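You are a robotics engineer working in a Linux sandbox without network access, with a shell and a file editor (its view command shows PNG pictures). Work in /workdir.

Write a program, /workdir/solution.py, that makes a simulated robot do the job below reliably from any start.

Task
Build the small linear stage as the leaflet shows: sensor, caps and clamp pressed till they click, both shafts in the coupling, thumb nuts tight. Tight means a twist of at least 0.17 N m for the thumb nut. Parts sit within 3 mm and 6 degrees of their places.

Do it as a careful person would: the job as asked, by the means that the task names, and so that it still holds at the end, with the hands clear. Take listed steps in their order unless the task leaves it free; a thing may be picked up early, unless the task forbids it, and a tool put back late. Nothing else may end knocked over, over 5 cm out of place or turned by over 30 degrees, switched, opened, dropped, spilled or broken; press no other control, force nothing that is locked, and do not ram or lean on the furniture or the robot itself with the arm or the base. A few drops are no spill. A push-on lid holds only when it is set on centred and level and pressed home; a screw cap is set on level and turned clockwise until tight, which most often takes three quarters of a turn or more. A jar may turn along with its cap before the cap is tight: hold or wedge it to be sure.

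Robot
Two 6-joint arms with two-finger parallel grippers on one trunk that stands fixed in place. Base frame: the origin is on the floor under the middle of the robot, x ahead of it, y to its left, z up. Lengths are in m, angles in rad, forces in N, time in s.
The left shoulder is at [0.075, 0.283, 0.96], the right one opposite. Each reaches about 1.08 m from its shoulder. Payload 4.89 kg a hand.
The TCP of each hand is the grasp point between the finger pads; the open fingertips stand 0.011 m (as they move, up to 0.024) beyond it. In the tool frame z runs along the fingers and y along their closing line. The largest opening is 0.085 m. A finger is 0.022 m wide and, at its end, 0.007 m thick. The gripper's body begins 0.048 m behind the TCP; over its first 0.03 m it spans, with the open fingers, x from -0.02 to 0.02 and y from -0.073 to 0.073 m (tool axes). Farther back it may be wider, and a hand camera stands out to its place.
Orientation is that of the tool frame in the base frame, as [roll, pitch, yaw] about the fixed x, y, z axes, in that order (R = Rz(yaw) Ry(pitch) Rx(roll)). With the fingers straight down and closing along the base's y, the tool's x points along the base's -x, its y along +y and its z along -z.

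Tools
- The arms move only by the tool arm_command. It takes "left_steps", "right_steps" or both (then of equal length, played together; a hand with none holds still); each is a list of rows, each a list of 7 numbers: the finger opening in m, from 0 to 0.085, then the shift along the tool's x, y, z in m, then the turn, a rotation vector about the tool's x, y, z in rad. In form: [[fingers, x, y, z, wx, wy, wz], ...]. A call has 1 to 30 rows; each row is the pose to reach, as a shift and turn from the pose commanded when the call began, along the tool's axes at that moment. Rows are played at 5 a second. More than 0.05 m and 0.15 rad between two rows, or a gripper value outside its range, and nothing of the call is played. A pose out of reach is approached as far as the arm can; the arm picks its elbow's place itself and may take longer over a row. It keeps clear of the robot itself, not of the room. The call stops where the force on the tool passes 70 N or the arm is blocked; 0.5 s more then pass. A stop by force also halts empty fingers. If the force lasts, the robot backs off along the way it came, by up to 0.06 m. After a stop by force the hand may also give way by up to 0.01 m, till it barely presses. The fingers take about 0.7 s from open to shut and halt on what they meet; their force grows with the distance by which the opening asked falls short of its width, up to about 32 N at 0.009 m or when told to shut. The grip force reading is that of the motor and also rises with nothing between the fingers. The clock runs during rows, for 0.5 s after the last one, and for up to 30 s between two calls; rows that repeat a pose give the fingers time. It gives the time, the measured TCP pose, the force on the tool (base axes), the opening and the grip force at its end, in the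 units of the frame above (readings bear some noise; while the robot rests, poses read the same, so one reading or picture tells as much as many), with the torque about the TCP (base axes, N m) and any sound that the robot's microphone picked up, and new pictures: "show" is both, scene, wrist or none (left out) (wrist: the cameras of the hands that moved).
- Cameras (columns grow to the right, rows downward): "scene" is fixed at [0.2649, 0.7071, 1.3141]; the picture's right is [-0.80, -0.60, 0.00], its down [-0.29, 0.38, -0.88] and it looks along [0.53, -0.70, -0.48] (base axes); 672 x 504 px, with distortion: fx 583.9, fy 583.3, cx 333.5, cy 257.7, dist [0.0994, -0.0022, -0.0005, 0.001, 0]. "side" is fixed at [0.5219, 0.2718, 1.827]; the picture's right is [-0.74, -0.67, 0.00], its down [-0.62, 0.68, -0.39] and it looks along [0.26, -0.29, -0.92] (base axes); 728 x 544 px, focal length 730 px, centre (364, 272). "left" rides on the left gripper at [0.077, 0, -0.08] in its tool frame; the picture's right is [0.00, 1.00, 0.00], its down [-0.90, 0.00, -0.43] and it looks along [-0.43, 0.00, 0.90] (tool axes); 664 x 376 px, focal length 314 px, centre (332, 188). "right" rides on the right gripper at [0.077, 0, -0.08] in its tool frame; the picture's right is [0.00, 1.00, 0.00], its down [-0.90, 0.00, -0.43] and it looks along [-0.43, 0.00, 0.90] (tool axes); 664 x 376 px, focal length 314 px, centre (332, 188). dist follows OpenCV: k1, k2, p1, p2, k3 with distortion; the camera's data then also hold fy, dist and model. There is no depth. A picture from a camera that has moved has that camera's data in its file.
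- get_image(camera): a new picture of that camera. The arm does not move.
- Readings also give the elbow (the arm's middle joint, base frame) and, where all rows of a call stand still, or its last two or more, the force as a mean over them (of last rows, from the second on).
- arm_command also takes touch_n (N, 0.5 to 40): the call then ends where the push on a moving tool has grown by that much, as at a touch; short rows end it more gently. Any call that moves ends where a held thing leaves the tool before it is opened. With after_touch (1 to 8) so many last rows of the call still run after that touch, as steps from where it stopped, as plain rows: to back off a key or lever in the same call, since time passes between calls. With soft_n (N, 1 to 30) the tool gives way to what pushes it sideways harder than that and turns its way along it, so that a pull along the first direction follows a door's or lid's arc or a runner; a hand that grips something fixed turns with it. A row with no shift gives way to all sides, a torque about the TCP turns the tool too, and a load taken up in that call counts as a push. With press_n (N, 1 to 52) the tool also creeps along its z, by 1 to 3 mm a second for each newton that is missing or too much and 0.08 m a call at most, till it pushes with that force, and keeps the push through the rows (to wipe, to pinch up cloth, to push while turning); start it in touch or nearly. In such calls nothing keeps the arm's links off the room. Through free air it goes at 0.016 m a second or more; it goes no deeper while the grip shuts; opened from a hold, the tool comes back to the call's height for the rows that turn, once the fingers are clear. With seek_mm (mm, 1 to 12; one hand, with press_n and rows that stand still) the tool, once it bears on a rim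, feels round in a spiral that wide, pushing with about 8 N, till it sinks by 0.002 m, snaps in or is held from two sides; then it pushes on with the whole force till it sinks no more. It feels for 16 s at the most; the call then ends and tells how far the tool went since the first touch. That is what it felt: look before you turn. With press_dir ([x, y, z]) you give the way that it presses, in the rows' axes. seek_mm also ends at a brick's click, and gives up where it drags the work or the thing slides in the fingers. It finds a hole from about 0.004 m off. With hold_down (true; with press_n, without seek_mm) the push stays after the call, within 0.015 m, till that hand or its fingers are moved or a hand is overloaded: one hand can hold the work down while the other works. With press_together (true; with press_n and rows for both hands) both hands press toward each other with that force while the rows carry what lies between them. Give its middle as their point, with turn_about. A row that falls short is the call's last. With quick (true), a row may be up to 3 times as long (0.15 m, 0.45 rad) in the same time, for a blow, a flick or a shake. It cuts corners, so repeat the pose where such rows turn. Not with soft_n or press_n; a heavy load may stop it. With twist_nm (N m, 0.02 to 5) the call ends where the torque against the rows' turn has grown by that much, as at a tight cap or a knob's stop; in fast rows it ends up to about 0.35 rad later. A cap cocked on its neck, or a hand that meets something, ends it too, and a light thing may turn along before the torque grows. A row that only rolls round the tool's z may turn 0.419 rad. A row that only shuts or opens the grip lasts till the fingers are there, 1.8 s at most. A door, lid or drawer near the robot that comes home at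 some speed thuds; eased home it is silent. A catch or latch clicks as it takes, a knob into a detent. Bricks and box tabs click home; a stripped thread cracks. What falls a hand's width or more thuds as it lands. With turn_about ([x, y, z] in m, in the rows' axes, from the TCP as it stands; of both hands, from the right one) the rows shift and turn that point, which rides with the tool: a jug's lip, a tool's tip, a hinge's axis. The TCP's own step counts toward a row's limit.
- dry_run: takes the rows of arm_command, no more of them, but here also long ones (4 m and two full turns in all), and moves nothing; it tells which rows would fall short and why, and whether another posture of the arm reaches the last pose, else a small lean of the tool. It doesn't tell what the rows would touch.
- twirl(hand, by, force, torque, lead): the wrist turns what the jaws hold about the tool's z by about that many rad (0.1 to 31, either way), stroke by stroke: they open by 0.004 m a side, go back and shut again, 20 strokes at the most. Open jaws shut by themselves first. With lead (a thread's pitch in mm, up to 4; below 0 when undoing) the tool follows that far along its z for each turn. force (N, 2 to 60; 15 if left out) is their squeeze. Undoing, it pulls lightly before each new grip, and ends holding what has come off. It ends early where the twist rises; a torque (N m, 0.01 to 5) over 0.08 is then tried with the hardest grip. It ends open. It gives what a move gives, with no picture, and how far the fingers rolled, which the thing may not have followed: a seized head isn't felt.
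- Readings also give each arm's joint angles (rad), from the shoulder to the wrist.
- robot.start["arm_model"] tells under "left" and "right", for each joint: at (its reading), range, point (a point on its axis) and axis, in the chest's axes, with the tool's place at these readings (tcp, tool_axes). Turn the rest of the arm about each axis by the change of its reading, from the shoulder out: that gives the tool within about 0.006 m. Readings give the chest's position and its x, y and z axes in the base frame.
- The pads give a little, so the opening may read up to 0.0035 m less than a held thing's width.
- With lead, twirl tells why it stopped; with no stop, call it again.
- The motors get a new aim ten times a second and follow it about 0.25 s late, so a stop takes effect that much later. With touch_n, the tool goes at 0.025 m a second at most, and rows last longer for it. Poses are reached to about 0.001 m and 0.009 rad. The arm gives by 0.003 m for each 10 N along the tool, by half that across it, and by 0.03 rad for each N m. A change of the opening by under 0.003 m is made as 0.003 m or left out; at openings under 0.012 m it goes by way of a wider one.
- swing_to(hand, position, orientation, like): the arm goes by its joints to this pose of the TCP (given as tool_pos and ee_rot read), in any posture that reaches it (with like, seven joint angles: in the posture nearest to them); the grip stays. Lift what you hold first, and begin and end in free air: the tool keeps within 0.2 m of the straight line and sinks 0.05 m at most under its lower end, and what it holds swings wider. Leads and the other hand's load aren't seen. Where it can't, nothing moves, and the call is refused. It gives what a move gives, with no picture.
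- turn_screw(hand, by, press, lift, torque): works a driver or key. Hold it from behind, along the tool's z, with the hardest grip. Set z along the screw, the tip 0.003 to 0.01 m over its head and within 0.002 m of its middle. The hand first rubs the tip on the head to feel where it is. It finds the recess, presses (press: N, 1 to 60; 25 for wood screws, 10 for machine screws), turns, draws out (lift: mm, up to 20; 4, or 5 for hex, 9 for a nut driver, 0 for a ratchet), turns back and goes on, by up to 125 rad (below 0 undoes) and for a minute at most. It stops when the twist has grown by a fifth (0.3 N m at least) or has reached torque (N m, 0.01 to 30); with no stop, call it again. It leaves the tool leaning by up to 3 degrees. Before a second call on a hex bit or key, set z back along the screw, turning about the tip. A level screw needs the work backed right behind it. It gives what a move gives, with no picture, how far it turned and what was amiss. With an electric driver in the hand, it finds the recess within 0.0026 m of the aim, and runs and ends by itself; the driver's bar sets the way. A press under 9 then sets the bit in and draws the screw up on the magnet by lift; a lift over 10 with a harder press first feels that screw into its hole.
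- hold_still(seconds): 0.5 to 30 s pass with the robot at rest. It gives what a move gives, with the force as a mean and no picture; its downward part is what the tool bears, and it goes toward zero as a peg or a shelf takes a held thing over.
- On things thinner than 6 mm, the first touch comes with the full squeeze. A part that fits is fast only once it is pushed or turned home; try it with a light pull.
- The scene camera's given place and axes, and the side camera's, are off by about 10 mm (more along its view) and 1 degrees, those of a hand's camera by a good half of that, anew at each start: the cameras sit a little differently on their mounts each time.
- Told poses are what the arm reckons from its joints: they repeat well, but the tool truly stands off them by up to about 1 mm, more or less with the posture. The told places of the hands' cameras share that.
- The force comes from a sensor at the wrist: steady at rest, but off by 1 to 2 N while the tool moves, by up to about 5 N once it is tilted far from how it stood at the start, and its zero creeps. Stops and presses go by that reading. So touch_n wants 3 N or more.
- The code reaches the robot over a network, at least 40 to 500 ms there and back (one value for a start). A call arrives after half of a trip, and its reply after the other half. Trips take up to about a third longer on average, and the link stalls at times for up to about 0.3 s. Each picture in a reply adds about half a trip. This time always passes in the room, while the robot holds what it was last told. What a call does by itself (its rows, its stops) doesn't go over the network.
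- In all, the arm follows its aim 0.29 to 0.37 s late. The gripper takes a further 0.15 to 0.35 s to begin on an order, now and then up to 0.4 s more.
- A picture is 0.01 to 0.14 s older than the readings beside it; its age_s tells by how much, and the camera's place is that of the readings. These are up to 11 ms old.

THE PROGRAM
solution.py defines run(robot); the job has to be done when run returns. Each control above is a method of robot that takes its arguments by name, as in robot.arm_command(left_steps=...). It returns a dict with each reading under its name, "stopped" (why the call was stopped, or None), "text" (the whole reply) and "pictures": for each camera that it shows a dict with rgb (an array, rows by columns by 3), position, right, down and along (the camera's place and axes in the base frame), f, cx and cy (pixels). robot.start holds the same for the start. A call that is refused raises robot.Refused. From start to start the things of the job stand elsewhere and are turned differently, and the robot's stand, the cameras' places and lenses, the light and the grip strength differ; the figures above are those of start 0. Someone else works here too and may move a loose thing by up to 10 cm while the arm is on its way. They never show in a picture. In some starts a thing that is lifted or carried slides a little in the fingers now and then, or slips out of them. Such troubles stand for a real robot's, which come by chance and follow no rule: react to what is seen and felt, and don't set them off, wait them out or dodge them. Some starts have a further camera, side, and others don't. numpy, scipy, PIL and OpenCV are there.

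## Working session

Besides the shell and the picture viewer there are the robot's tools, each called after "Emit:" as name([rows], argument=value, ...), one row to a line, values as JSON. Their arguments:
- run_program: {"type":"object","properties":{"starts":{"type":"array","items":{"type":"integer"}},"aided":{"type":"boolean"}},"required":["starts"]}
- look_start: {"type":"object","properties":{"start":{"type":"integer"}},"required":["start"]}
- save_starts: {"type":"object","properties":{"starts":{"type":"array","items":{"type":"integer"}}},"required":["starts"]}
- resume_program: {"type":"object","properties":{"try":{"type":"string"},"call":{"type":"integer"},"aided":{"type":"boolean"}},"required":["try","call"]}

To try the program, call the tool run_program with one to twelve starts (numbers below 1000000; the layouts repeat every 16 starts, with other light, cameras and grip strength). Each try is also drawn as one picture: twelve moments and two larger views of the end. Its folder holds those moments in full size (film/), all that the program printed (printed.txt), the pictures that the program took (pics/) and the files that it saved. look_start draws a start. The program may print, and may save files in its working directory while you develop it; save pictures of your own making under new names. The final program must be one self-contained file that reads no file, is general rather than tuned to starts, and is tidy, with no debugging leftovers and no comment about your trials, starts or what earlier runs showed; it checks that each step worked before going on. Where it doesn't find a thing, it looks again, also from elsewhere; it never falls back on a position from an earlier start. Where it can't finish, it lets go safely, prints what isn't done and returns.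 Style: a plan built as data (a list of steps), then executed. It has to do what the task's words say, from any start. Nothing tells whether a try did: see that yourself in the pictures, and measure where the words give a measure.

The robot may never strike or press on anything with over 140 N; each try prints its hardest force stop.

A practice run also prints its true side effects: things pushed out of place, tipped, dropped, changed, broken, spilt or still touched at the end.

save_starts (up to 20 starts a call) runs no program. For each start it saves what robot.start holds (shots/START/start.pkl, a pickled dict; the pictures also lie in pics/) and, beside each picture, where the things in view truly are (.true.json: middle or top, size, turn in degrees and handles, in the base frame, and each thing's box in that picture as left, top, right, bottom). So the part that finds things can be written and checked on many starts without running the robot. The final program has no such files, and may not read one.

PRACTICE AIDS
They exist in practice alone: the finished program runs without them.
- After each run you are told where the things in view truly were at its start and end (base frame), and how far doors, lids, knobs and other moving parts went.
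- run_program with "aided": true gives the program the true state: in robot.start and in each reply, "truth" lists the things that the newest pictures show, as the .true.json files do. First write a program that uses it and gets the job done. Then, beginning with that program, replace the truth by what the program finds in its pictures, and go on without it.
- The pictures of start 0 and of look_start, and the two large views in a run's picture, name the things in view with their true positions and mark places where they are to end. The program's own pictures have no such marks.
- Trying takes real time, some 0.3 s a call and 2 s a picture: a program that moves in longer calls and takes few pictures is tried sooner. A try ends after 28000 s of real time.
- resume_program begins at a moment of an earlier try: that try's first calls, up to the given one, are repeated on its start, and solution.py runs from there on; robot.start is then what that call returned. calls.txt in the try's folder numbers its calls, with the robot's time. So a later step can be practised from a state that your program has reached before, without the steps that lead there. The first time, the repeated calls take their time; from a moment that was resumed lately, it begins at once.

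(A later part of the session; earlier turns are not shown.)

```bash
cd /workdir && cat dev/src/0*.py dev/src/1*.py
```

```text
"""Builds the small linear stage of the leaflet with two arms and their hand cameras.

Every part is modelled as a few convex prisms. The models are fitted to the edges in the hand
cameras' pictures: on the table, in the fingers and, as a check, in place on the bed. PLAN, at the
end of the file, lists the leaflet's steps; run() carries them out.

Shapes are drawn in mm; everything else is in m, rad, N and s. Poses are 4 x 4 matrices.
"""
from contextlib import suppress
from copy import copy
from dataclasses import dataclass, replace
from functools import cached_property, lru_cache
from itertools import islice, product
from operator import itemgetter
from typing import NamedTuple

import cv2
import numpy as np
from scipy.ndimage import gaussian_filter
from scipy.spatial.transform import Rotation

MM = 0.001
DEG = np.pi / 180
QUARTER = 90 * DEG
TABLE_Z = 0.74
X, Y, Z = np.eye(3)
first_of = itemgetter(0)


class Trouble(Exception):
    """Something did not go as it should; the step may be tried again."""


# ---------------------------------------------------------------- poses

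def pose(place=(0, 0, 0), turn=(0, 0, 0)):
    """The pose with this place and this rotation vector."""
    out = np.eye(4)
    out[:3, :3] = cv2.Rodrigues(np.array(turn, float))[0]
    out[:3, 3] = place
    return out


def inverse(frame):
    out = np.eye(4)
    out[:3, :3] = frame[:3, :3].T
    out[:3, 3] = -frame[:3, 3] @ frame[:3, :3]
    return out


def carry(frame, points):
    """Points of a frame in that frame's parent."""
    return np.asarray(points) @ frame[:3, :3].T + frame[:3, 3]


def shifted(frame, shift):
    """A pose moved along its parent's axes."""
    out = frame.copy()
    out[:3, 3] += shift
    return out


def turn_of(frame):
    return Rotation.from_matrix(frame[:3, :3]).as_rotvec()


def nudged(place, change):
    """A pose shifted, and turned about its own origin, in its parent's axes."""
    return pose(place[:3, 3] + change[:3], change[3:]) @ shifted(place, -place[:3, 3])


def gap(a, b):
    """The distance and the angle between two poses."""
    cosine = (np.sum(a[:3, :3] * b[:3, :3]) - 1) / 2
    return np.linalg.norm(a[:3, 3] - b[:3, 3]), np.arccos(np.clip(cosine, -1, 1))


DOWN = pose(turn=np.pi * Y)


def downward(place, yaw=0.0, lean=(0.0, 0.0, 0.0)):
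    """A tool pose with the fingers down. At yaw 0 the camera looks away from the robot."""
    return pose(place, yaw * Z) @ pose(turn=lean) @ DOWN


def unit(vectors):
    return vectors / (np.linalg.norm(vectors, axis=-1, keepdims=True) + 1e-12)


# ---------------------------------------------------------------- solids

TABLE, GREY, BLACK, RED, BLUE, ORANGE, GOLD, WOOD, STEEL, UNSEEN = range(10)
COLOURS = np.array([[94, 120, 106], [125, 125, 125], [28, 28, 28], [115, 36, 32], [43, 73, 135], [176, 84, 32],
                    [135, 105, 28], [150, 112, 65], [110, 110, 110]], float)


class Prism:
    """A convex outline drawn out along an axis; the outline runs anticlockwise in the next two axes."""

    def __init__(self, colour, axis, outline, low, high):
        outline = np.array(outline, float) * MM
        count = len(outline)
        order = np.argsort([(axis + 1) % 3, (axis + 2) % 3, axis])
        below, above = (np.c_[outline, np.full(count, end * MM)][:, order] for end in (low, high))
        along = np.eye(3)[axis]
        sides = unit(np.cross(np.roll(below, -1, 0) - below, along))
        side = np.arange(count)
        self.colour = colour
        self.corners = np.r_[below, above]
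        self.normals = np.r_[sides, [-along, along]]
        self.offsets = np.r_[np.sum(sides * below, 1), -low * MM, high * MM]
        self.starts = np.r_[below, above, below]
        self.ends = np.r_[np.roll(below, -1, 0), np.roll(above, -1, 0), above]
        self.flanks = self.normals[np.c_[np.tile(side, 3), np.r_[[count] * count, [count + 1] * count, np.roll(side, 1)]]]
        self.smooth = np.sum(self.flanks[:, 0] * self.flanks[:, 1], 1) > 0.6

    def moved(self, frame):
        """This prism in the frame's parent."""
        out, turn = copy(self), frame[:3, :3].T
        out.corners, out.starts, out.ends = (carry(frame, points) for points in (self.corners, self.starts, self.ends))
        out.normals, out.flanks = self.normals @ turn, self.flanks @ turn
        out.offsets = self.offsets + out.normals @ frame[:3, 3]
        return out


def box(colour, x, y, z):
    (x0, x1), (y0, y1) = sorted(x), sorted(y)
    return Prism(colour, 2, [(x0, y0), (x1, y0), (x1, y1), (x0, y1)], *z)


def rod(colour, axis, centre, radius, span):
    count = 24 if radius > 6 else 12
    angles = np.arange(count) * 2 * np.pi / count
    radius = radius * 2 / (1 + np.cos(np.pi / count))
    return Prism(colour, axis, np.array(centre) + radius * np.c_[np.cos(angles), np.sin(angles)], *span)


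def both(half):
    return -half, half


class Shape:
    """A union of prisms that rays can be cast at."""

    def __init__(self, *prisms):
        self.prisms = prisms
        for name in ("corners", "normals", "offsets", "starts", "ends", "flanks", "smooth"):
            setattr(self, name, np.concatenate([getattr(prism, name) for prism in prisms]))
        counts = [len(prism.offsets) for prism in prisms]
        self.first = np.cumsum([0] + counts[:-1])
        self.owner = np.repeat(np.arange(len(prisms)), counts)
        self.colours = np.array([prism.colour for prism in prisms])
        self.low, self.high = self.corners.min(0), self.corners.max(0)
        self.radius = np.linalg.norm(self.corners, axis=1).max()

    def cast(self, eye, rays):
        """For each ray: how many of its lengths away it hits (inf if not), the colour and the normal there."""
        reach, colour, normal = np.full(len(rays), np.inf), np.full(len(rays), TABLE), np.zeros((len(rays), 3))
        ends = (np.array([self.low, self.high]) - eye)[:, None] / np.where(rays == 0, 1e-12, rays)
        near = np.flatnonzero(ends.min(0).max(1) <= ends.max(0).min(1))
        if len(near):
            slope = (rays[near] @ self.normals.T).astype(np.float32)
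            slope[slope == 0] = 1e-12
            t = (self.offsets - self.normals @ eye).astype(np.float32) / slope
            entries = np.where(slope < 0, t, -np.inf)
            enter = np.maximum.reduceat(entries, self.first, axis=1)
            leave = np.minimum.reduceat(np.where(slope > 0, t, np.inf), self.first, axis=1)
            enter[(enter > leave) | (enter < 0)] = np.inf
            prism = enter.argmin(1)
            face = np.where(self.owner == prism[:, None], entries, -np.inf).argmax(1)
            hit = np.isfinite(enter.min(1))
            reach[near] = enter.min(1)
            colour[near[hit]], normal[near[hit]] = self.colours[prism[hit]], self.normals[face[hit]]
        return reach, colour, normal

    def distances(self, points):
        """A lower bound on each point's distance from each prism; below 0 inside it."""
        return np.maximum.reduceat(points @ self.normals.T - self.offsets, self.first, axis=1)

    def distance(self, points):
        return self.distances(points).min(1)

    def skin(self, random, count):
        """So many points just under the surface, and their colours."""
        points = random.uniform(self.low, self.high, (40 * count, 3))
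        points = points[abs(self.distance(points) + MM) < MM][:count]
        return points, self.colours[self.distances(points).argmin(1)]

    def along_edges(self, edges, counts):
        """So many points on each of these edges, and the edges' directions there."""
        counts = np.ceil(counts).astype(int)
        edge = np.repeat(edges, counts)
        share = (np.arange(len(edge)) - np.repeat(np.cumsum(counts) - counts, counts) + 0.5) / np.repeat(counts, counts)
        run = self.ends[edge] - self.starts[edge]
        return self.starts[edge] + share[:, None] * run, unit(run)

    @cached_property
    def cloud(self):
        """Points all over the shape's edges."""
        lengths = np.linalg.norm(self.ends - self.starts, axis=1)
        points = np.r_[self.corners, self.along_edges(np.arange(len(lengths)), lengths / (7 * MM))[0]]
        return points[np.unique(np.round(points / (2 * MM)), axis=0, return_index=True)[1]]

    def outline(self, eye, focal, spacing):
        """Points about every few pixels on the edges seen from eye: place, direction, colours left and right."""
        facing = np.einsum("eki,ei->ek", self.flanks, eye - self.starts) > 0
        shown = np.flatnonzero(np.where(self.smooth, facing[:, 0] != facing[:, 1], facing.any(1)))
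        angle = np.linalg.norm(unit(self.starts[shown] - eye) - unit(self.ends[shown] - eye), axis=1)
        points, runs = self.along_edges(shown, angle * focal / spacing)
        rays = points - eye
        depth = np.linalg.norm(rays, axis=1)
        aside = unit(np.cross(rays, runs)) * (depth / focal)[:, None] * 0.7
        reach, colour, normal = (np.split(a, 3) for a in self.cast(eye, np.r_[rays, rays - aside, rays + aside]))
        crease = np.sum(normal[1] * normal[2], 1) < 0.5
        keep = (reach[0] > 1 - 0.25 * MM / depth) & ((colour[1] != colour[2]) | crease)
        return points[keep], runs[keep], colour[1][keep], colour[2][keep]


def touches(first, second, margin):
    """Whether two (shape, pose) pairs come closer than the margin."""
    if gap(first[1], second[1])[0] > first[0].radius + second[0].radius + margin:
        return False
    for (shape, place), (other, other_place) in ((first, second), (second, first)):
        points = carry(inverse(place) @ other_place, other.cloud)
        points = points[np.all((points > shape.low - margin) & (points < shape.high + margin), axis=1)]
        if len(points) and shape.distance(points).min() < margin:
            return True
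    return False


# ---------------------------------------------------------------- the parts' shapes

SIDES = (-1, 1)
BLOCKS_X, POSTS_X, SOCKET = (-37, 159), -111, (121, -27)


def bed_shape():
    """The bed, about the middle of its underside, with x pointing away from the motor."""
    prisms = [box(GREY, both(171), both(37.8), (0, 19.8)), box(GREY, (-25, 147), both(6), (19, 28)),
              box(BLACK, (-170.5, -82), both(18), (19, 24.7))]
    x, y = SOCKET
    for s in SIDES:
        prisms += [box(BLACK, both(171.1), (s * 16.7, s * 21.4), (15, 20)),
                   box(BLACK, (POSTS_X - 7, POSTS_X + 7), (s * 21.5, s * 30), (19, 67)),
                   rod(STEEL, 2, (POSTS_X, s * 26.25), 2.4, (67, 75.6)),
                   box(BLACK, (x + s * 7.5, x + s * 10.5), (y - 9.5, y + 9.5), (19, 28)),
                   box(BLACK, (x - 10.5, x + 10.5), (y + s * 6.5, y + s * 9.5), (19, 28))]
    for x in BLOCKS_X:
        prisms.append(box(BLACK, (x - 8, x + 8), both(21), (19, 41.8)))
        for s in SIDES:
            prisms += [box(BLACK, (x - 8, x + 8), (s * 4.2, s * 21), (41, 50.4)),
                       rod(STEEL, 2, (x, s * 14), 2.4, (50, 59))]
    return Shape(*prisms)


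def carriage_shape():
    prisms = [box(RED, both(25), both(28), (7, 13.8))]
    for s in SIDES:
        prisms += [box(RED, both(25), (s * 6.5, s * 28), (0, 8)), box(RED, both(25), (s * 11.3, s * 28), (13, 37)),
                   rod(STEEL, 2, (s * 18, s * 20), 2.9, (37, 52.5))]
        prisms += [box(RED, (end * 12, end * 25), (s * 5.7, s * 12), (13, 36)) for end in SIDES]
    return Shape(*prisms)


def motor_shape():
    """The motor, about the middle of its body, with x along its shaft."""
    outline = [(21, -17), (21, 17), (17, 21), (-17, 21), (-21, 17), (-21, -17), (-17, -21), (17, -21)]
    bands = ((BLACK, -34, -18), (GREY, -18, -10), (BLACK, -10, 25), (GREY, 25, 34))
    return Shape(*[Prism(colour, 0, outline, *span) for colour, *span in bands], rod(STEEL, 0, (0, 0), 4, (34, 50)))


def bar_shape(colour, half_length, hole):
    return Shape(box(colour, both(7.9), both(half_length), both(7.85)),
                 *[rod(BLACK, 2, (0, s * hole), 2.75, both(7.9)) for s in SIDES])


BED = bed_shape()
CARRIAGE = carriage_shape()
MOTOR = motor_shape()
CAP = bar_shape(BLUE, 20.75, 14)
CLAMP = bar_shape(ORANGE, 30, 26.25)
SENSOR = Shape(box(GOLD, both(6.8), both(5.8), (-14.9, 14.6)), rod(BLACK, 2, (0, 0), 3.35, (14, 14.65)))
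SCREW = Shape(box(GOLD, both(9.9), both(10.8), both(10.8)), rod(STEEL, 0, (0, 0), 4.8, (-82.5, 96.5)),
              rod(STEEL, 0, (0, 0), 4, (-119, 113)))
COUPLING = Shape(rod(GOLD, 0, (0, 0), 11, both(14.75)), rod(BLACK, 0, (0, 0), 4.2, both(14.8)))
PLATE = Shape(box(BLACK, both(45), both(29), both(5)))
NUT = Shape(rod(GOLD, 2, (0, 0), 10.8, (-3, 8.7)), rod(GOLD, 2, (0, 0), 7, (-9, 0)),
            rod(BLACK, 2, (0, 0), 3.15, (-9.05, 8.75)))
REST = Shape(box(WOOD, both(95), both(55), (0, 6)))
LEAFLET = Shape(Prism(GREY, 0, [(-96, 0), (-86, 0), (47, 261), (39, 265)], *both(210)),
                box(GREY, both(210), both(96), (0, 3)))

OPEN = 0.085


def tip(opening):
    """How far the fingertips stand beyond the TCP at this opening."""
    return np.sqrt(0.0566 ** 2 - (opening / 2 - 0.0064) ** 2) - 0.0326


def pad_prisms(width):
    """The two finger pads in the tool's frame, this many mm apart."""
    end, inner = tip(width * MM) / MM, width / 2 + 0.3
    corner = [(end - 5 + 5 * np.sin(angle), 6 + 5 * np.cos(angle)) for angle in np.arange(4) * 30 * DEG]
    outline = [(end - 37.5, -11), *[(z, -x) for z, x in corner], *corner[::-1], (end - 37.5, 11)]
    return [Prism(colour, 1, outline, *sorted((s * (inner + low), s * (inner + high))))
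            for s in SIDES for colour, low, high in ((BLACK, 0, 1.5), (GREY, 1.5, 6.65))]


@lru_cache(maxsize=None)
def gripper_shape(width):
    """The gripper with its camera and wrist in the tool's frame, open by this many mm."""
    end, inner = tip(width * MM) / MM, width / 2
    prisms = pad_prisms(width) + [box(BLACK, both(32), both(38), (-100, -62)), rod(BLACK, 2, (0, 0), 44, (-270, -90)),
                                  box(BLACK, (35, 108), both(26), (-125, -68))]
    links = ((8, [(inner + 6, end - 18), (inner + 6, end - 50), (inner + 20, end - 40), (inner + 13, end - 19)]),
             (14, [(inner + 1, end - 37), (inner + 1, end - 52), (inner + 31, end - 57), (inner + 30, end - 46),
                   (inner + 16, end - 36)]),
             (14, [(inner + 18, end - 52), (20, -90), (66, -92), (68, -68), (inner + 30, end - 48)]),
             (19.5, [(inner + 1, end - 41), (6, -77), (17, -83), (inner + 13, end - 47), (inner + 9, end - 39)]))
    for s, (half, outline) in product(SIDES, links):
        hull = cv2.convexHull(np.float32(outline) * np.float32([s, 1]))[:, 0]
        prisms.append(Prism(BLACK, 0, hull, *both(half)))
    return Shape(*prisms)


def gripper(opening):
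    return gripper_shape(round(min(opening, OPEN) / MM))


PADS = Shape(*pad_prisms(OPEN / MM))


# ---------------------------------------------------------------- kinds of things

SPARE_OPENING = 12 * MM
UPRIGHT = (0, 0, 0)


def turns(axis, count):
    return [pose(turn=2 * np.pi * k / count * axis) for k in range(count)]


def combined(first, second):
    return [a @ b for a in first for b in second]


@dataclass(eq=False)
class Grasp:
    """The tool's pose in a part's frame, the part's width there, and whether it can be fitted when held so.

    Where the pads are askew to the part's faces, the part takes up more than its width, by slack.
    """
    tool: np.ndarray
    width: float
    fits: bool
    cost: float
    slack: float = 0.0

    @property
    def opening(self):
        return min(self.width + self.slack + SPARE_OPENING, OPEN)

    def askew(self, cant, skew):
        """This grasp turned about the fingertips: canted about the tool's x and skewed about its z."""
        end = pose((tip(self.width) - 4 * MM) * Z)
        deeper = pose(max(self.width / 2 * abs(np.sin(cant)) - 2.5 * MM, 0) * Z)
        angle = np.hypot(cant, skew)
        return Grasp(self.tool @ end @ pose(turn=(cant, 0, skew)) @ inverse(end) @ deeper, self.width, False,
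                     self.cost + 5 * angle, (self.width + 0.02 * np.sin(angle)) / np.cos(angle) - self.width)


def pinches(width, depth, yaws, x=0, y=0, z=0, fits=True, cost=0.0):
    """The grasps, at every lean, with the fingertips about depth beyond the point (x, y, z); mm and degrees."""
    point, ahead = np.array([x, y, z]) * MM, depth * MM - tip(width * MM)
    return [Grasp(downward(point, yaw * DEG, lean * DEG * Y) @ pose((ahead - less * MM) * Z), width * MM, fits,
                  cost + 0.06 * less)
            for yaw, lean, less in product(yaws, range(-180, 180, 15), (0, 1.5, 3))]


@dataclass(eq=False)
class Kind:
    """A shape, the turns that leave it the same, its grasps, and the turns that lay it on its other sides.

    floor is the height of its place on the parts rest, and plain the score that a clear view of it exceeds.
    """
    name: str
    shape: Shape
    symmetries: list
    grasps: list = ()
    tumbles: tuple = ()
    floor: float = 0.0
    plain: float = 0.7

    def resting(self, turn=UPRIGHT, floor=0.0):
        """The pose in which the shape, turned so, lies at the origin of a floor this high over the table."""
        turned = pose(turn=turn)
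        return shifted(turned, (TABLE_Z + floor - carry(turned, self.shape.corners)[:, 2].min()) * Z)

    def gap(self, a, b):
        """The distance and the angle between two poses of this shape."""
        return min((gap(a, b @ symmetry) for symmetry in self.symmetries), key=lambda both_gaps: both_gaps[1])


@dataclass(eq=False)
class Thing:
    """A thing with its pose, while it is loose and that is known, or with its pose on the bed once it is fitted."""
    kind: Kind
    place: np.ndarray = None
    seat: np.ndarray = None

    @property
    def body(self):
        return self.kind.shape, self.place


ALONG, ACROSS = (0, 180), (90, -90)
BED_GRASPS = sum([pinches(76, 4, ALONG, x=x, z=10, cost=abs(x) / 500) for x in (-158, -64, -12, 0, 115, 136)]
                 + [pinches(16, 4, ACROSS, x=x, y=14 * s, z=34, cost=1 + abs(x) / 500) for x in BLOCKS_X for s in SIDES], [])
KINDS = {kind.name: kind for kind in (
    Kind("bed", BED, turns(Z, 1), BED_GRASPS, plain=0.58),
    Kind("leaflet", LEAFLET, turns(Z, 1)),
    Kind("rest", REST, turns(Z, 2)),
    Kind("carriage", CARRIAGE, turns(Z, 2), pinches(50, 8, ACROSS, z=24) + pinches(56, 8, ALONG, z=24),
         (QUARTER * X, QUARTER * Y)),
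    Kind("motor", MOTOR, turns(X, 4), pinches(42, 10, ALONG, x=-20), (-QUARTER * Y,)),
    Kind("plate", PLATE, turns(Z, 2), pinches(58, 3.5, ALONG), floor=16 * MM),
    Kind("screw", SCREW, turns(X, 4), pinches(10, 8, (0,), x=41) + pinches(10, 8, (180,), x=-41), plain=0.5),
    Kind("clamp", CLAMP, combined(turns(Z, 2), turns(Y, 2)), pinches(16, 5, ACROSS) + pinches(60, 4, ALONG, fits=False),
         (QUARTER * Y, QUARTER * X)),
    Kind("cap", CAP, combined(turns(Z, 2), turns(Y, 2)), pinches(16, 5, ACROSS) + pinches(42, 4, ALONG, fits=False),
         (QUARTER * Y, QUARTER * X)),
    Kind("coupling", COUPLING, combined(turns(X, 24), turns(Z, 2)),
         pinches(21, 4.5, ALONG) + pinches(30, 4.5, ACROSS, fits=False), (QUARTER * Y,), floor=5.5 * MM, plain=0.58),
    Kind("nut", NUT, turns(Z, 24), pinches(22, 6, (0,), z=3) + pinches(22, 5, (0,), z=-1, fits=False, cost=0.3),
         (QUARTER * Y, 2 * QUARTER * Y)),
    Kind("sensor", SENSOR, turns(Z, 2), pinches(14, 6, ACROSS, z=7) + pinches(12, 6, ALONG, z=7)
         + pinches(14, 1, ACROSS, fits=False, cost=0.3) + pinches(12, 1, ALONG, fits=False, cost=0.3),
         (QUARTER * X, QUARTER * Y, 2 * QUARTER * X)))}
```

```bash
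cd /workdir && cat dev/src/2*.py
```

```text
# ---------------------------------------------------------------- pictures

NEUTRAL = GREY, BLACK, STEEL
LIKENESS = np.eye(UNSEEN + 1, dtype=np.float32)
LIKENESS[[GREY, BLACK, RED, ORANGE, GOLD], [BLACK, GREY, BLACK, WOOD, WOOD]] = 0.3, 0.3, 0.6, 0.3, 0.4
LIKENESS[[WOOD, WOOD, STEEL, STEEL, STEEL], [GOLD, BLACK, GREY, BLACK, TABLE]] = 0.5, 0.6, 1, 1, 0.5


def classify(image):
    """Each pixel's colour class."""
    hue, saturation, value = cv2.split(cv2.cvtColor(cv2.GaussianBlur(image, (0, 0), 0.8), cv2.COLOR_RGB2HSV))
    hue = (hue + 60) % 360 - 60
    vivid = (saturation > 0.36) & (saturation * value > 15)
    green = (saturation > 0.13) & (abs(hue - 145) < 45) & (value > 45)
    return np.select([vivid & (hue < 13), vivid & (hue < 27), vivid & (hue + 40 * saturation < 60),
                      vivid & (hue < 75), vivid & (hue > 190), green, value < 58],
                     [RED, ORANGE, WOOD, GOLD, BLUE, TABLE, BLACK], GREY)


class View:
    """A hand camera's picture, balanced on the table's colour, with the tool's pose when it was taken."""

    def __init__(self, hand, picture, tool, opening):
        self.hand, self.tool, self.opening = hand, tool, opening
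        self.focal = picture["f"]
        self.centre = np.array([picture["cx"], picture["cy"]]) - 0.5
        self.size = np.array(picture["rgb"].shape[1::-1])
        image = picture["rgb"].astype(np.float32)
        self.image = image * np.float32(COLOURS[TABLE] / self.table_colour(image))
        self.classes = classify(self.image)

    def table_colour(self, image):
        """The commonest greenish colour, which the hand remembers for pictures that show little of the table."""
        patches = cv2.resize(image, None, fx=1 / 8, fy=1 / 8, interpolation=cv2.INTER_AREA).reshape(-1, 3) + 0.1
        tints = patches[:, ::2] / patches[:, 1:2]
        if self.hand.table_colour is None:
            table = (tints.mean(1) < 0.9) & (tints.max(1) < 0.98) & (patches[:, 1] > 45)
        else:
            table = np.abs(tints - self.hand.table_colour[::2] / self.hand.table_colour[1]).max(1) < 0.05
        if table.mean() > 0.03:
            self.hand.table_colour = np.median(patches[table], 0)
        return COLOURS[TABLE] if self.hand.table_colour is None else self.hand.table_colour

    @property
    def camera(self):
        return self.tool @ self.hand.mount

    def pixels(self, points):
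        """Where points of the camera's frame lie in the picture."""
        return points[..., :2] / np.maximum(points[..., 2:], 1e-3) * self.focal + self.centre

    def inside(self, pixels, margin=0):
        return np.all((pixels >= margin) & (pixels <= self.size - 1 - margin), axis=-1)

    def render(self, bodies, pixels):
        """The depth and colour that these (shape, pose) pairs would show at the pixels."""
        rays = np.c_[(pixels - self.centre) / self.focal, np.ones(len(pixels))]
        depth, colour = np.full(len(rays), np.inf), np.full(len(rays), TABLE)
        for shape, place in bodies:
            camera = inverse(place) @ self.camera
            reach, tint, _ = shape.cast(camera[:3, 3], rays @ camera[:3, :3].T)
            colour = np.where(reach < depth, tint, colour)
            depth = np.minimum(reach, depth)
        return depth, colour

    @property
    def fingers(self):
        return gripper(self.opening), self.tool

    @cached_property
    def open_classes(self):
        """The colour classes, with the fingers and the picture's rim marked as unseen."""
        grid = np.stack(np.meshgrid(*[np.arange(2, size, 4) for size in self.size]), -1)
        hidden = np.isfinite(self.render([self.fingers], grid.reshape(-1, 2))[0]).reshape(grid.shape[:2])
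        hidden = cv2.resize(cv2.dilate(np.uint8(hidden), None), self.size, interpolation=cv2.INTER_NEAREST)
        return np.pad(np.where(hidden, UNSEEN, self.classes)[1:-1, 1:-1], 1, constant_values=UNSEEN).astype(np.uint8)

    def classes_at(self, places, offsets=np.zeros((1, 3))):
        """The colour class seen at each of the places plus each of the offsets, both in the base's axes."""
        lens = np.array([[self.focal, 0, self.centre[0] + 0.5], [0, self.focal, self.centre[1] + 0.5], [0, 0, 1]])
        matrix = lens @ self.camera[:3, :3].T
        x, y, z = np.float32(matrix @ (places - self.camera[:3, 3]).T)[:, :, None] + np.float32(matrix @ offsets.T)[:, None]
        column, row = (np.clip(value / np.maximum(z, 1e-3), 0, size - 1).astype(np.int32)
                       for value, size in zip((x, y), self.size))
        return self.open_classes[row, column]


def sample(image, pixels):
    """The image's values at a table of pixel places."""
    return cv2.remap(image, pixels.astype(np.float32), None, cv2.INTER_LINEAR, borderMode=cv2.BORDER_REPLICATE)


def find_edges(view, pixels, normals, left, right, reach):
    """How far along each normal the step from one colour to the other lies, and how plain it is (0 to 1)."""
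    steps = np.arange(-reach - 1.5, reach + 1.6, 0.5)
    lines = pixels[:, None] + steps[:, None] * normals[:, None]
    along = (normals[:, ::-1] * [1, -1])[:, None]
    profile = sum(sample(view.image, lines + k * along) for k in (-1, 0, 1)) / 3
    slope = (profile[:, 4:] - profile[:, :-4] + 2 * (profile[:, 3:-1] - profile[:, 1:-3])) / 4
    tinted = ~(np.isin(left, NEUTRAL) & np.isin(right, NEUTRAL))
    shiny = np.maximum(left, right) == STEEL
    slope = np.where((shiny & tinted)[:, None, None], 2.5 * (slope - slope.mean(2, keepdims=True)), slope)
    wanted = COLOURS[right] - COLOURS[left]
    wanted = unit(wanted - 0.9 * tinted[:, None] * wanted.mean(1, keepdims=True))
    strength = np.linalg.norm(slope, axis=2)
    either_way = (left == right) | shiny & ~tinted
    agreement = np.maximum(np.einsum("nsc,nc->ns", slope, wanted), 0.3 * strength * either_way[:, None])
    places = steps[3:-3]
    peak = (strength[:, 1:-1] >= strength[:, :-2]) & (strength[:, 1:-1] > strength[:, 2:])
    merit = peak * np.maximum(agreement[:, 1:-1], 0)
    best = (merit * np.exp(-0.7 * (places / reach) ** 2)).argmax(1)
    rows = np.arange(len(best))
    before, top, after = (strength[rows, best + k] for k in range(3))
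    offsets = places[best] + 0.25 * np.clip((after - before) / np.maximum(2 * top - before - after, 1e-6), -1, 1)
    return offsets, np.clip((merit[rows, best] - 1.5) / 6, 0, 1)


# ---------------------------------------------------------------- fitting shapes to pictures

ON_TABLE = np.array([0.02, 0.02, 0.0004, 0.002, 0.002, 0.5])
ANY_WAY = np.repeat([0.01, 0.3], 3)
VOXEL = 2.5 * MM


class Outline:
    """The edges of a shape that a view shows, given the other bodies that may hide them."""

    def __init__(self, view, shape, place, others):
        self.view = view
        self.points, self.runs, self.left, self.right = shape.outline((inverse(place) @ view.camera)[:3, 3], view.focal, 3)
        points, pixels, normals = self.project(place)
        shown = view.inside(pixels, 4) & (points[:, 2] > 0.03)
        for colours, side in ((self.left, -2), (self.right, 2)):
            depth, behind = view.render(others, pixels + side * normals)
            shown &= depth > points[:, 2] - 3 * MM
            np.copyto(colours, behind, where=colours == TABLE)
        self.share = shown.mean() if len(shown) else 0.0
        self.points, self.runs, self.left, self.right = (a[shown] for a in (self.points, self.runs, self.left, self.right))

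    def project(self, place):
        seen = inverse(self.view.camera) @ place
        points = carry(seen, self.points)
        pixels = self.view.pixels(points)
        along = unit(self.view.pixels(carry(seen, self.points + 0.1 * MM * self.runs)) - pixels)
        return points, pixels, along[:, ::-1] * [-1, 1]

    def measure(self, place, reach):
        """How the points' pixels change with the shape's pose and with the camera's, their errors and weights."""
        points, pixels, normals = self.project(place)
        errors, weights = find_edges(self.view, pixels, normals, self.left, self.right, reach)
        slope = np.c_[normals, -np.sum(normals * points[:, :2], 1) / points[:, 2]] * self.view.focal / points[:, 2:]
        based = slope @ self.view.camera[:3, :3].T
        by_place = np.c_[based, np.cross(self.points @ place[:3, :3].T, based)]
        return by_place, -np.c_[slope, np.cross(points, slope)], errors, weights


def robust_step(slopes, errors, weights, stiffness, strain, reach):
    """The change that best explains the errors, heedless of outliers, against a spring that is already strained."""
    change = np.zeros(len(strain))
    for scale in np.array([1, 0.6, 0.4, 0.3]) * reach:
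        weighted = slopes.T * (weights / (1 + ((errors - slopes @ change) / scale) ** 2))
        change = np.linalg.solve(weighted @ slopes + stiffness, weighted @ errors - stiffness @ strain)
    return change


def outlines(views, shape, place, others):
    found = (Outline(view, shape, place, [view.fingers, *others]) for view in views)
    return [outline for outline in found if len(outline.points) > 5]


def fit(shape, place, views, others, spread=ON_TABLE, axes=np.eye(3), reach=6):
    """The pose near this one that fits the views best. spread is its doubt along and about the axes."""
    axes = np.kron(np.eye(2), axes)
    stiffness, strain = axes / spread ** 2 @ axes.T, np.zeros(6)
    for reaches in ((reach, reach, (reach + 2) // 2), (3, 2, 2)):
        edges = outlines(views, shape, place, others)
        for span in reaches if edges else ():
            slopes, _, errors, weights = map(np.concatenate, zip(*[edge.measure(place, span) for edge in edges]))
            change = robust_step(slopes, errors, weights, stiffness, strain, span)
            place, strain = nudged(place, change), strain + change
    return place


def judge(shape, place, views, others, enough=0.25):
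    """How well the views bear out the shape at this pose, from 0 to 1; less if they do not show enough of it."""
    scores, shares = [], []
    for edge in outlines(views, shape, place, others):
        view, pixels = edge.view, edge.project(place)[1]
        *_, errors, weights = edge.measure(place, 3)
        expected = np.where(edge.left != edge.right, 1, 0.2)
        sharp = np.average(np.minimum(2 * weights, 1) * np.exp(-errors ** 2 / 2), weights=expected)
        step = int(np.sqrt(np.prod(np.ptp(pixels, axis=0)) / 1500)) + 1
        spans = [np.arange(int(low), int(high) + 1, step) for low, high in zip(pixels.min(0), pixels.max(0))]
        grid = np.stack(np.meshgrid(*spans), -1).reshape(-1, 2)
        depth, colour = view.render([(shape, place)], grid)
        shown = depth < view.render([view.fingers, *others], grid)[0]
        alike = LIKENESS[colour, view.classes[grid[:, 1], grid[:, 0]]][shown].sum() / max(shown.sum(), 1)
        scores.append(sharp * alike)
        shares.append(edge.share)
    return np.dot(scores, shares) / max(sum(shares), enough)


def probes(shape, rest):
    """Points in and round a resting shape, about its origin, with the colours that they show from above."""
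    random = np.random.default_rng(0)
    corners = shape.corners @ rest[:3, :3].T
    margin = 3 * MM + 0.3 * min(np.ptp(corners[:, 2]), 0.04)
    places = random.uniform(corners.min(0) - 2 * margin, corners.max(0) + 2 * margin, (6000, 3))
    places[:, 2] = corners[:, 2].min() + min(np.ptp(corners[:, 2]) / 2, 0.012)
    (top, colour, _), (bottom, _, _) = (shape.cast(eye @ rest[:3, :3], (places - eye) @ rest[:3, :3]) for eye in (9 * Z, -9 * Z))
    inner = np.flatnonzero(np.isfinite(top + bottom))
    outer = np.flatnonzero(np.isinf(top) & (abs(shape.distance(places @ rest[:3, :3]) / margin - 1) < 0.3))[:48]
    rim = inner[np.linalg.norm(places[outer, None] - places[inner[:400]], axis=2).argmin(1)]
    top, bottom = (eye + reach[inner] * (places[inner, 2] - eye) for eye, reach in ((9, top), (-9, bottom)))
    places[inner, 2] = top + (bottom - top) * random.random(len(inner)) ** 2
    order = np.c_[inner[-len(outer):], rim, outer].ravel()
    return places[order], colour[order]


def candidates(kind, rest, views, region, others, count):
    """The resting poses within a region (low and high corner) whose colours match the views best."""
    points, colours = probes(kind.shape, rest)
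    step = np.clip((kind.shape.high - kind.shape.low).min() / 10, 2.5 * MM, 12 * MM)
    places = np.stack(np.meshgrid(*map(np.arange, *region, (step, step)), rest[2, 3]), -1).reshape(-1, 3)
    middle = points[colours != TABLE].mean(0, keepdims=True) * Z
    seen = np.array([view.classes_at(places, middle)[:, 0] for view in views])
    distances = np.linalg.norm(points[:, :2], axis=1) + (colours == TABLE)
    central = colours[distances < max(np.sort(distances)[6], 9 * MM)]
    likely = np.isin(seen, central).any(0) & ~(seen == TABLE).any(0)
    places, seen = places[likely], seen[:, likely]
    for view, classes in zip(views, seen):
        ahead = carry(inverse(view.camera), places + middle)
        classes[view.render(others, view.pixels(ahead))[0] < ahead[:, 2]] = UNSEEN
    worth = np.where(colours[:, None] == TABLE, 0.4 * ~np.isin(np.arange(UNSEEN + 1), colours), 0) + LIKENESS[colours]
    worth[:, UNSEEN] = 0

    def scores(chosen, turned):
        total, weight = np.zeros(len(chosen)), np.full(len(chosen), 0.1 * len(turned))
        for view, classes in zip(views, seen):
            shown = classes[chosen] != UNSEEN
            found = view.classes_at(places[chosen[shown]], turned)
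            total[shown] += worth[np.arange(len(turned)), found].sum(1)
            weight[shown] += (found != UNSEEN).sum(1)
        return total / weight

    repeats = sum(np.allclose(rest[2, :3] @ symmetry[:3, :3], rest[2, :3]) for symmetry in kind.symmetries)
    found = []
    for yaw in np.arange(0, 2 * np.pi / repeats, min(2 * step / kind.shape.radius, 15 * DEG)):
        turned, chosen = carry(pose(turn=yaw * Z), points), np.arange(len(places))
        for used, kept in ((12, 500), (48, 60), (len(points), 30)):
            score = scores(chosen, turned[:used])
            best = np.argsort(-score)[:kept]
            chosen, score = chosen[best], score[best]
        found += [(value, index, yaw) for value, index in zip(score, chosen) if value > 0.45]
    distinct = []
    for _, index, yaw in sorted(found, reverse=True):
        place = pose(places[index] * (1, 1, 0), yaw * Z) @ rest
        near = [other for other in distinct if gap(place, other)[0] < 0.01 + 0.2 * kind.shape.radius]
        if len(near) < 4 and all(kind.gap(place, other)[1] > 25 * DEG for other in near):
            distinct.append(place)
        if len(distinct) == count:
            break
    return distinct


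def detect(kind, rests, views, region, others):
    """The (score, pose) pairs at which the views may show a thing of this kind, best first."""
    found = []
    for rest in rests:
        for place in candidates(kind, rest, views, region, others, 12):
            if kind.shape.radius > 0.1:
                place = fit(kind.shape, place, views, others, reach=14)
            place = fit(kind.shape, place, views, others)
            if not any(touches((kind.shape, place), other, -2.5 * MM) for other in others):
                found.append((judge(kind.shape, place, views, others), place))
    found.sort(key=first_of, reverse=True)
    return [best_way_round(kind, found[0][1], views, others)] + found[1:] if found else []


def evidence(colours, points, views, others):
    """How much the views speak for an unknown thing of each of these colours at each of the points."""
    total = np.zeros((len(colours), len(points)), np.float32)
    for view in views:
        ahead, seen = carry(inverse(view.camera), points), view.classes_at(points)[:, 0]
        rows = (np.c_[np.arange(0, view.size[0], 2), np.full(view.size[0] // 2, row)] for row in range(0, view.size[1], 2))
        depth, known = map(np.array, zip(*[view.render(others, row + 0.5) for row in rows]))
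        column, row = (np.clip(view.pixels(ahead) + 0.5, 0, view.size - 1) // 2).astype(int).T
        shown = (seen != UNSEEN) & (depth[row, column] > ahead[:, 2])
        total += shown * (LIKENESS[colours][:, seen] * (2 - LIKENESS[known[row, column], seen]) - 1)
    return total


def fallen_candidates(shape, views, region, others):
    """Poses of any tilt and height within a region, found by climbing toward the shape's colours; best first."""
    random = np.random.default_rng(0)
    points, colours = shape.skin(random, 120)
    colours, layers = np.unique(colours, return_inverse=True)
    low, high = np.r_[region[0], TABLE_Z - VOXEL], np.r_[region[1], TABLE_Z + 0.13]
    grid = np.stack(np.meshgrid(*map(np.arange, low, high, [VOXEL] * 3), indexing="ij"), -1).astype(np.float32)
    worth = evidence(colours, grid.reshape(-1, 3), views, others).reshape(-1, *grid.shape[:3])
    worth[..., 0] = -len(views)
    worth = gaussian_filter(worth, (0, 0.7, 0.7, 0.7))

    def scores(places, turns, used):
        spots = (places[:, None] + np.einsum("nij,pj->npi", turns.as_matrix(), points[:used]) - low) / VOXEL + 0.5
        return worth[(layers[:used, None], *np.clip(spots, 0, np.array(grid.shape[:3]) - 1).astype(int).T)].mean(0)

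    chance = np.maximum(worth.reshape(len(colours), -1), 0).astype(float) ** 4 + 1e-12
    anchors = [random.choice(np.flatnonzero(layers == layer), 30000) for layer in range(len(colours))]
    seeds = [random.choice(len(odds), 30000, p=odds / odds.sum()) for odds in chance]
    turns = Rotation.random(30000 * len(colours), random)
    places = grid.reshape(-1, 3)[np.ravel(seeds)] - turns.apply(points[np.ravel(anchors)])
    best = np.argsort(-scores(places, turns, 40))[:200]
    for size in np.geomspace(7 * MM, 0.7 * MM, 40):
        copies = np.repeat(best, 12)
        change = random.normal(0, size, (len(copies), 6)) * (np.arange(len(copies)) % 12 / 11)[:, None]
        places = places[copies] + change[:, :3]
        turns = turns[copies] * Rotation.from_rotvec(change[:, 3:] / np.sqrt(points.var(0).sum() - points.var(0)))
        score = scores(places, turns, len(points)).reshape(-1, 12)
        best = (12 * np.arange(len(score)) + score.argmax(1))[np.argsort(-score.max(1))]
    return [pose(places[index], turns[index].as_rotvec()) for index in best]


def detect_fallen(kind, views, region, others):
    """The (score, pose) pairs at which views from several sides may show a thing that lies on or against others."""
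    def refine(places, count, reach):
        distinct = []
        for place in places:
            if len(distinct) < count and all(np.greater(kind.gap(place, other), (4 * MM, 12 * DEG)).any() for other in distinct):
                distinct.append(place)
        fitted = [fit(kind.shape, place, views, others, ANY_WAY, reach=reach) for place in distinct]
        return sorted(fitted, key=lambda place: -judge(kind.shape, place, views, others))

    best = refine(refine(fallen_candidates(kind.shape, views, region, others), 30, 8), 8, 6)
    flips = [best[0] @ pose(turn=turn) for turn in Rotation.create_group("O").as_rotvec()]
    return [(judge(kind.shape, place, views, others), place) for place in refine(refine(best[:3] + flips, 30, 6), 3, 4)]


def best_way_round(kind, place, views, others):
    """The (score, pose) that fits best among this pose and its quarter turns about the vertical."""
    ways = []
    for way in (nudged(place, np.r_[0, 0, 0, quarter * QUARTER * Z]) for quarter in range(4)):
        if all(kind.gap(way, other)[1] > 20 * DEG for other in ways):
            ways.append(way)
    fitted = [fit(kind.shape, way, views, others) for way in ways]
    return max(((judge(kind.shape, way, views, others), way) for way in fitted), key=first_of)


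def table_top(views):
    """The low and the high corner of the table as the views show it."""
    grid = np.stack(np.meshgrid(np.arange(0.3, 1.5, 0.01), np.arange(-1.1, 1.1, 0.01), TABLE_Z), -1)[:, :, 0]
    green = np.any([view.classes_at(grid.reshape(-1, 3)) == TABLE for view in views], 0).reshape(grid.shape[:2])
    _, patches, sizes, _ = cv2.connectedComponentsWithStats(cv2.morphologyEx(np.uint8(green), cv2.MORPH_OPEN, None))
    top = grid[patches == 1 + sizes[1:, cv2.CC_STAT_AREA].argmax()]
    return top[:, :2].min(0), top[:, :2].max(0)


# ---------------------------------------------------------------- the hand cameras' true places

def find_pads(hand, views):
    """Shifts the camera's mount to where the open pads' edges show in all of the views."""
    greys = [cv2.GaussianBlur(np.log(view.image.mean(2) + 20), (0, 0), 1.5) for view in views]
    slopes = [np.dstack(np.gradient(grey)[::-1]) for grey in greys]
    points, _, normals = Outline(views[0], PADS, views[0].tool, []).project(views[0].tool)
    points, normals = points[::3], np.float32(normals[::3])
    shifts = np.array(list(product(range(-15, 16), range(-15, 16), range(-28, 29, 2)))) * MM
    pixels = views[0].pixels(points - shifts[:, None])
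    score = sum(np.minimum(abs(np.einsum("spc,pc->sp", sample(slope, pixels), normals)), 0.08).sum(1) for slope in slopes)
    hand.mount = hand.mount @ pose(shifts[score.argmax()])


def calibrate(hand, views, things):
    """Fits the camera's mount, and the things' poses with it, to the open pads and the things in the views."""
    spread = np.r_[[0.02] * 3, [0.01] * 3, np.tile(ON_TABLE, len(things))]
    strain = np.zeros(len(spread))
    for reaches in ((5, 4, 3), (3, 2, 2)):
        edges = [(None, Outline(view, PADS, view.tool, [])) for view in views]
        for index, thing in enumerate(things):
            others = [other.body for other in things if other is not thing]
            edges += [(index, edge) for edge in outlines(views, *thing.body, others)]
        for reach in reaches:
            rows = []
            for index, edge in edges:
                place = edge.view.tool if index is None else things[index].place
                by_place, by_mount, errors, weights = edge.measure(place, reach)
                slopes = np.zeros((len(errors), len(things) + 1, 6))
                slopes[:, 0] = by_mount
                if index is not None:
                    slopes[:, index + 1] = by_place
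                rows.append((slopes.reshape(len(errors), -1), errors, weights / (len(views) if index is None else 1)))
            change = robust_step(*map(np.concatenate, zip(*rows)), np.diag(spread ** -2), strain, reach)
            strain += change
            hand.mount = hand.mount @ pose(change[:3], change[3:6])
            for thing, part in zip(things, change[6:].reshape(-1, 6)):
                thing.place = nudged(thing.place, part)
```

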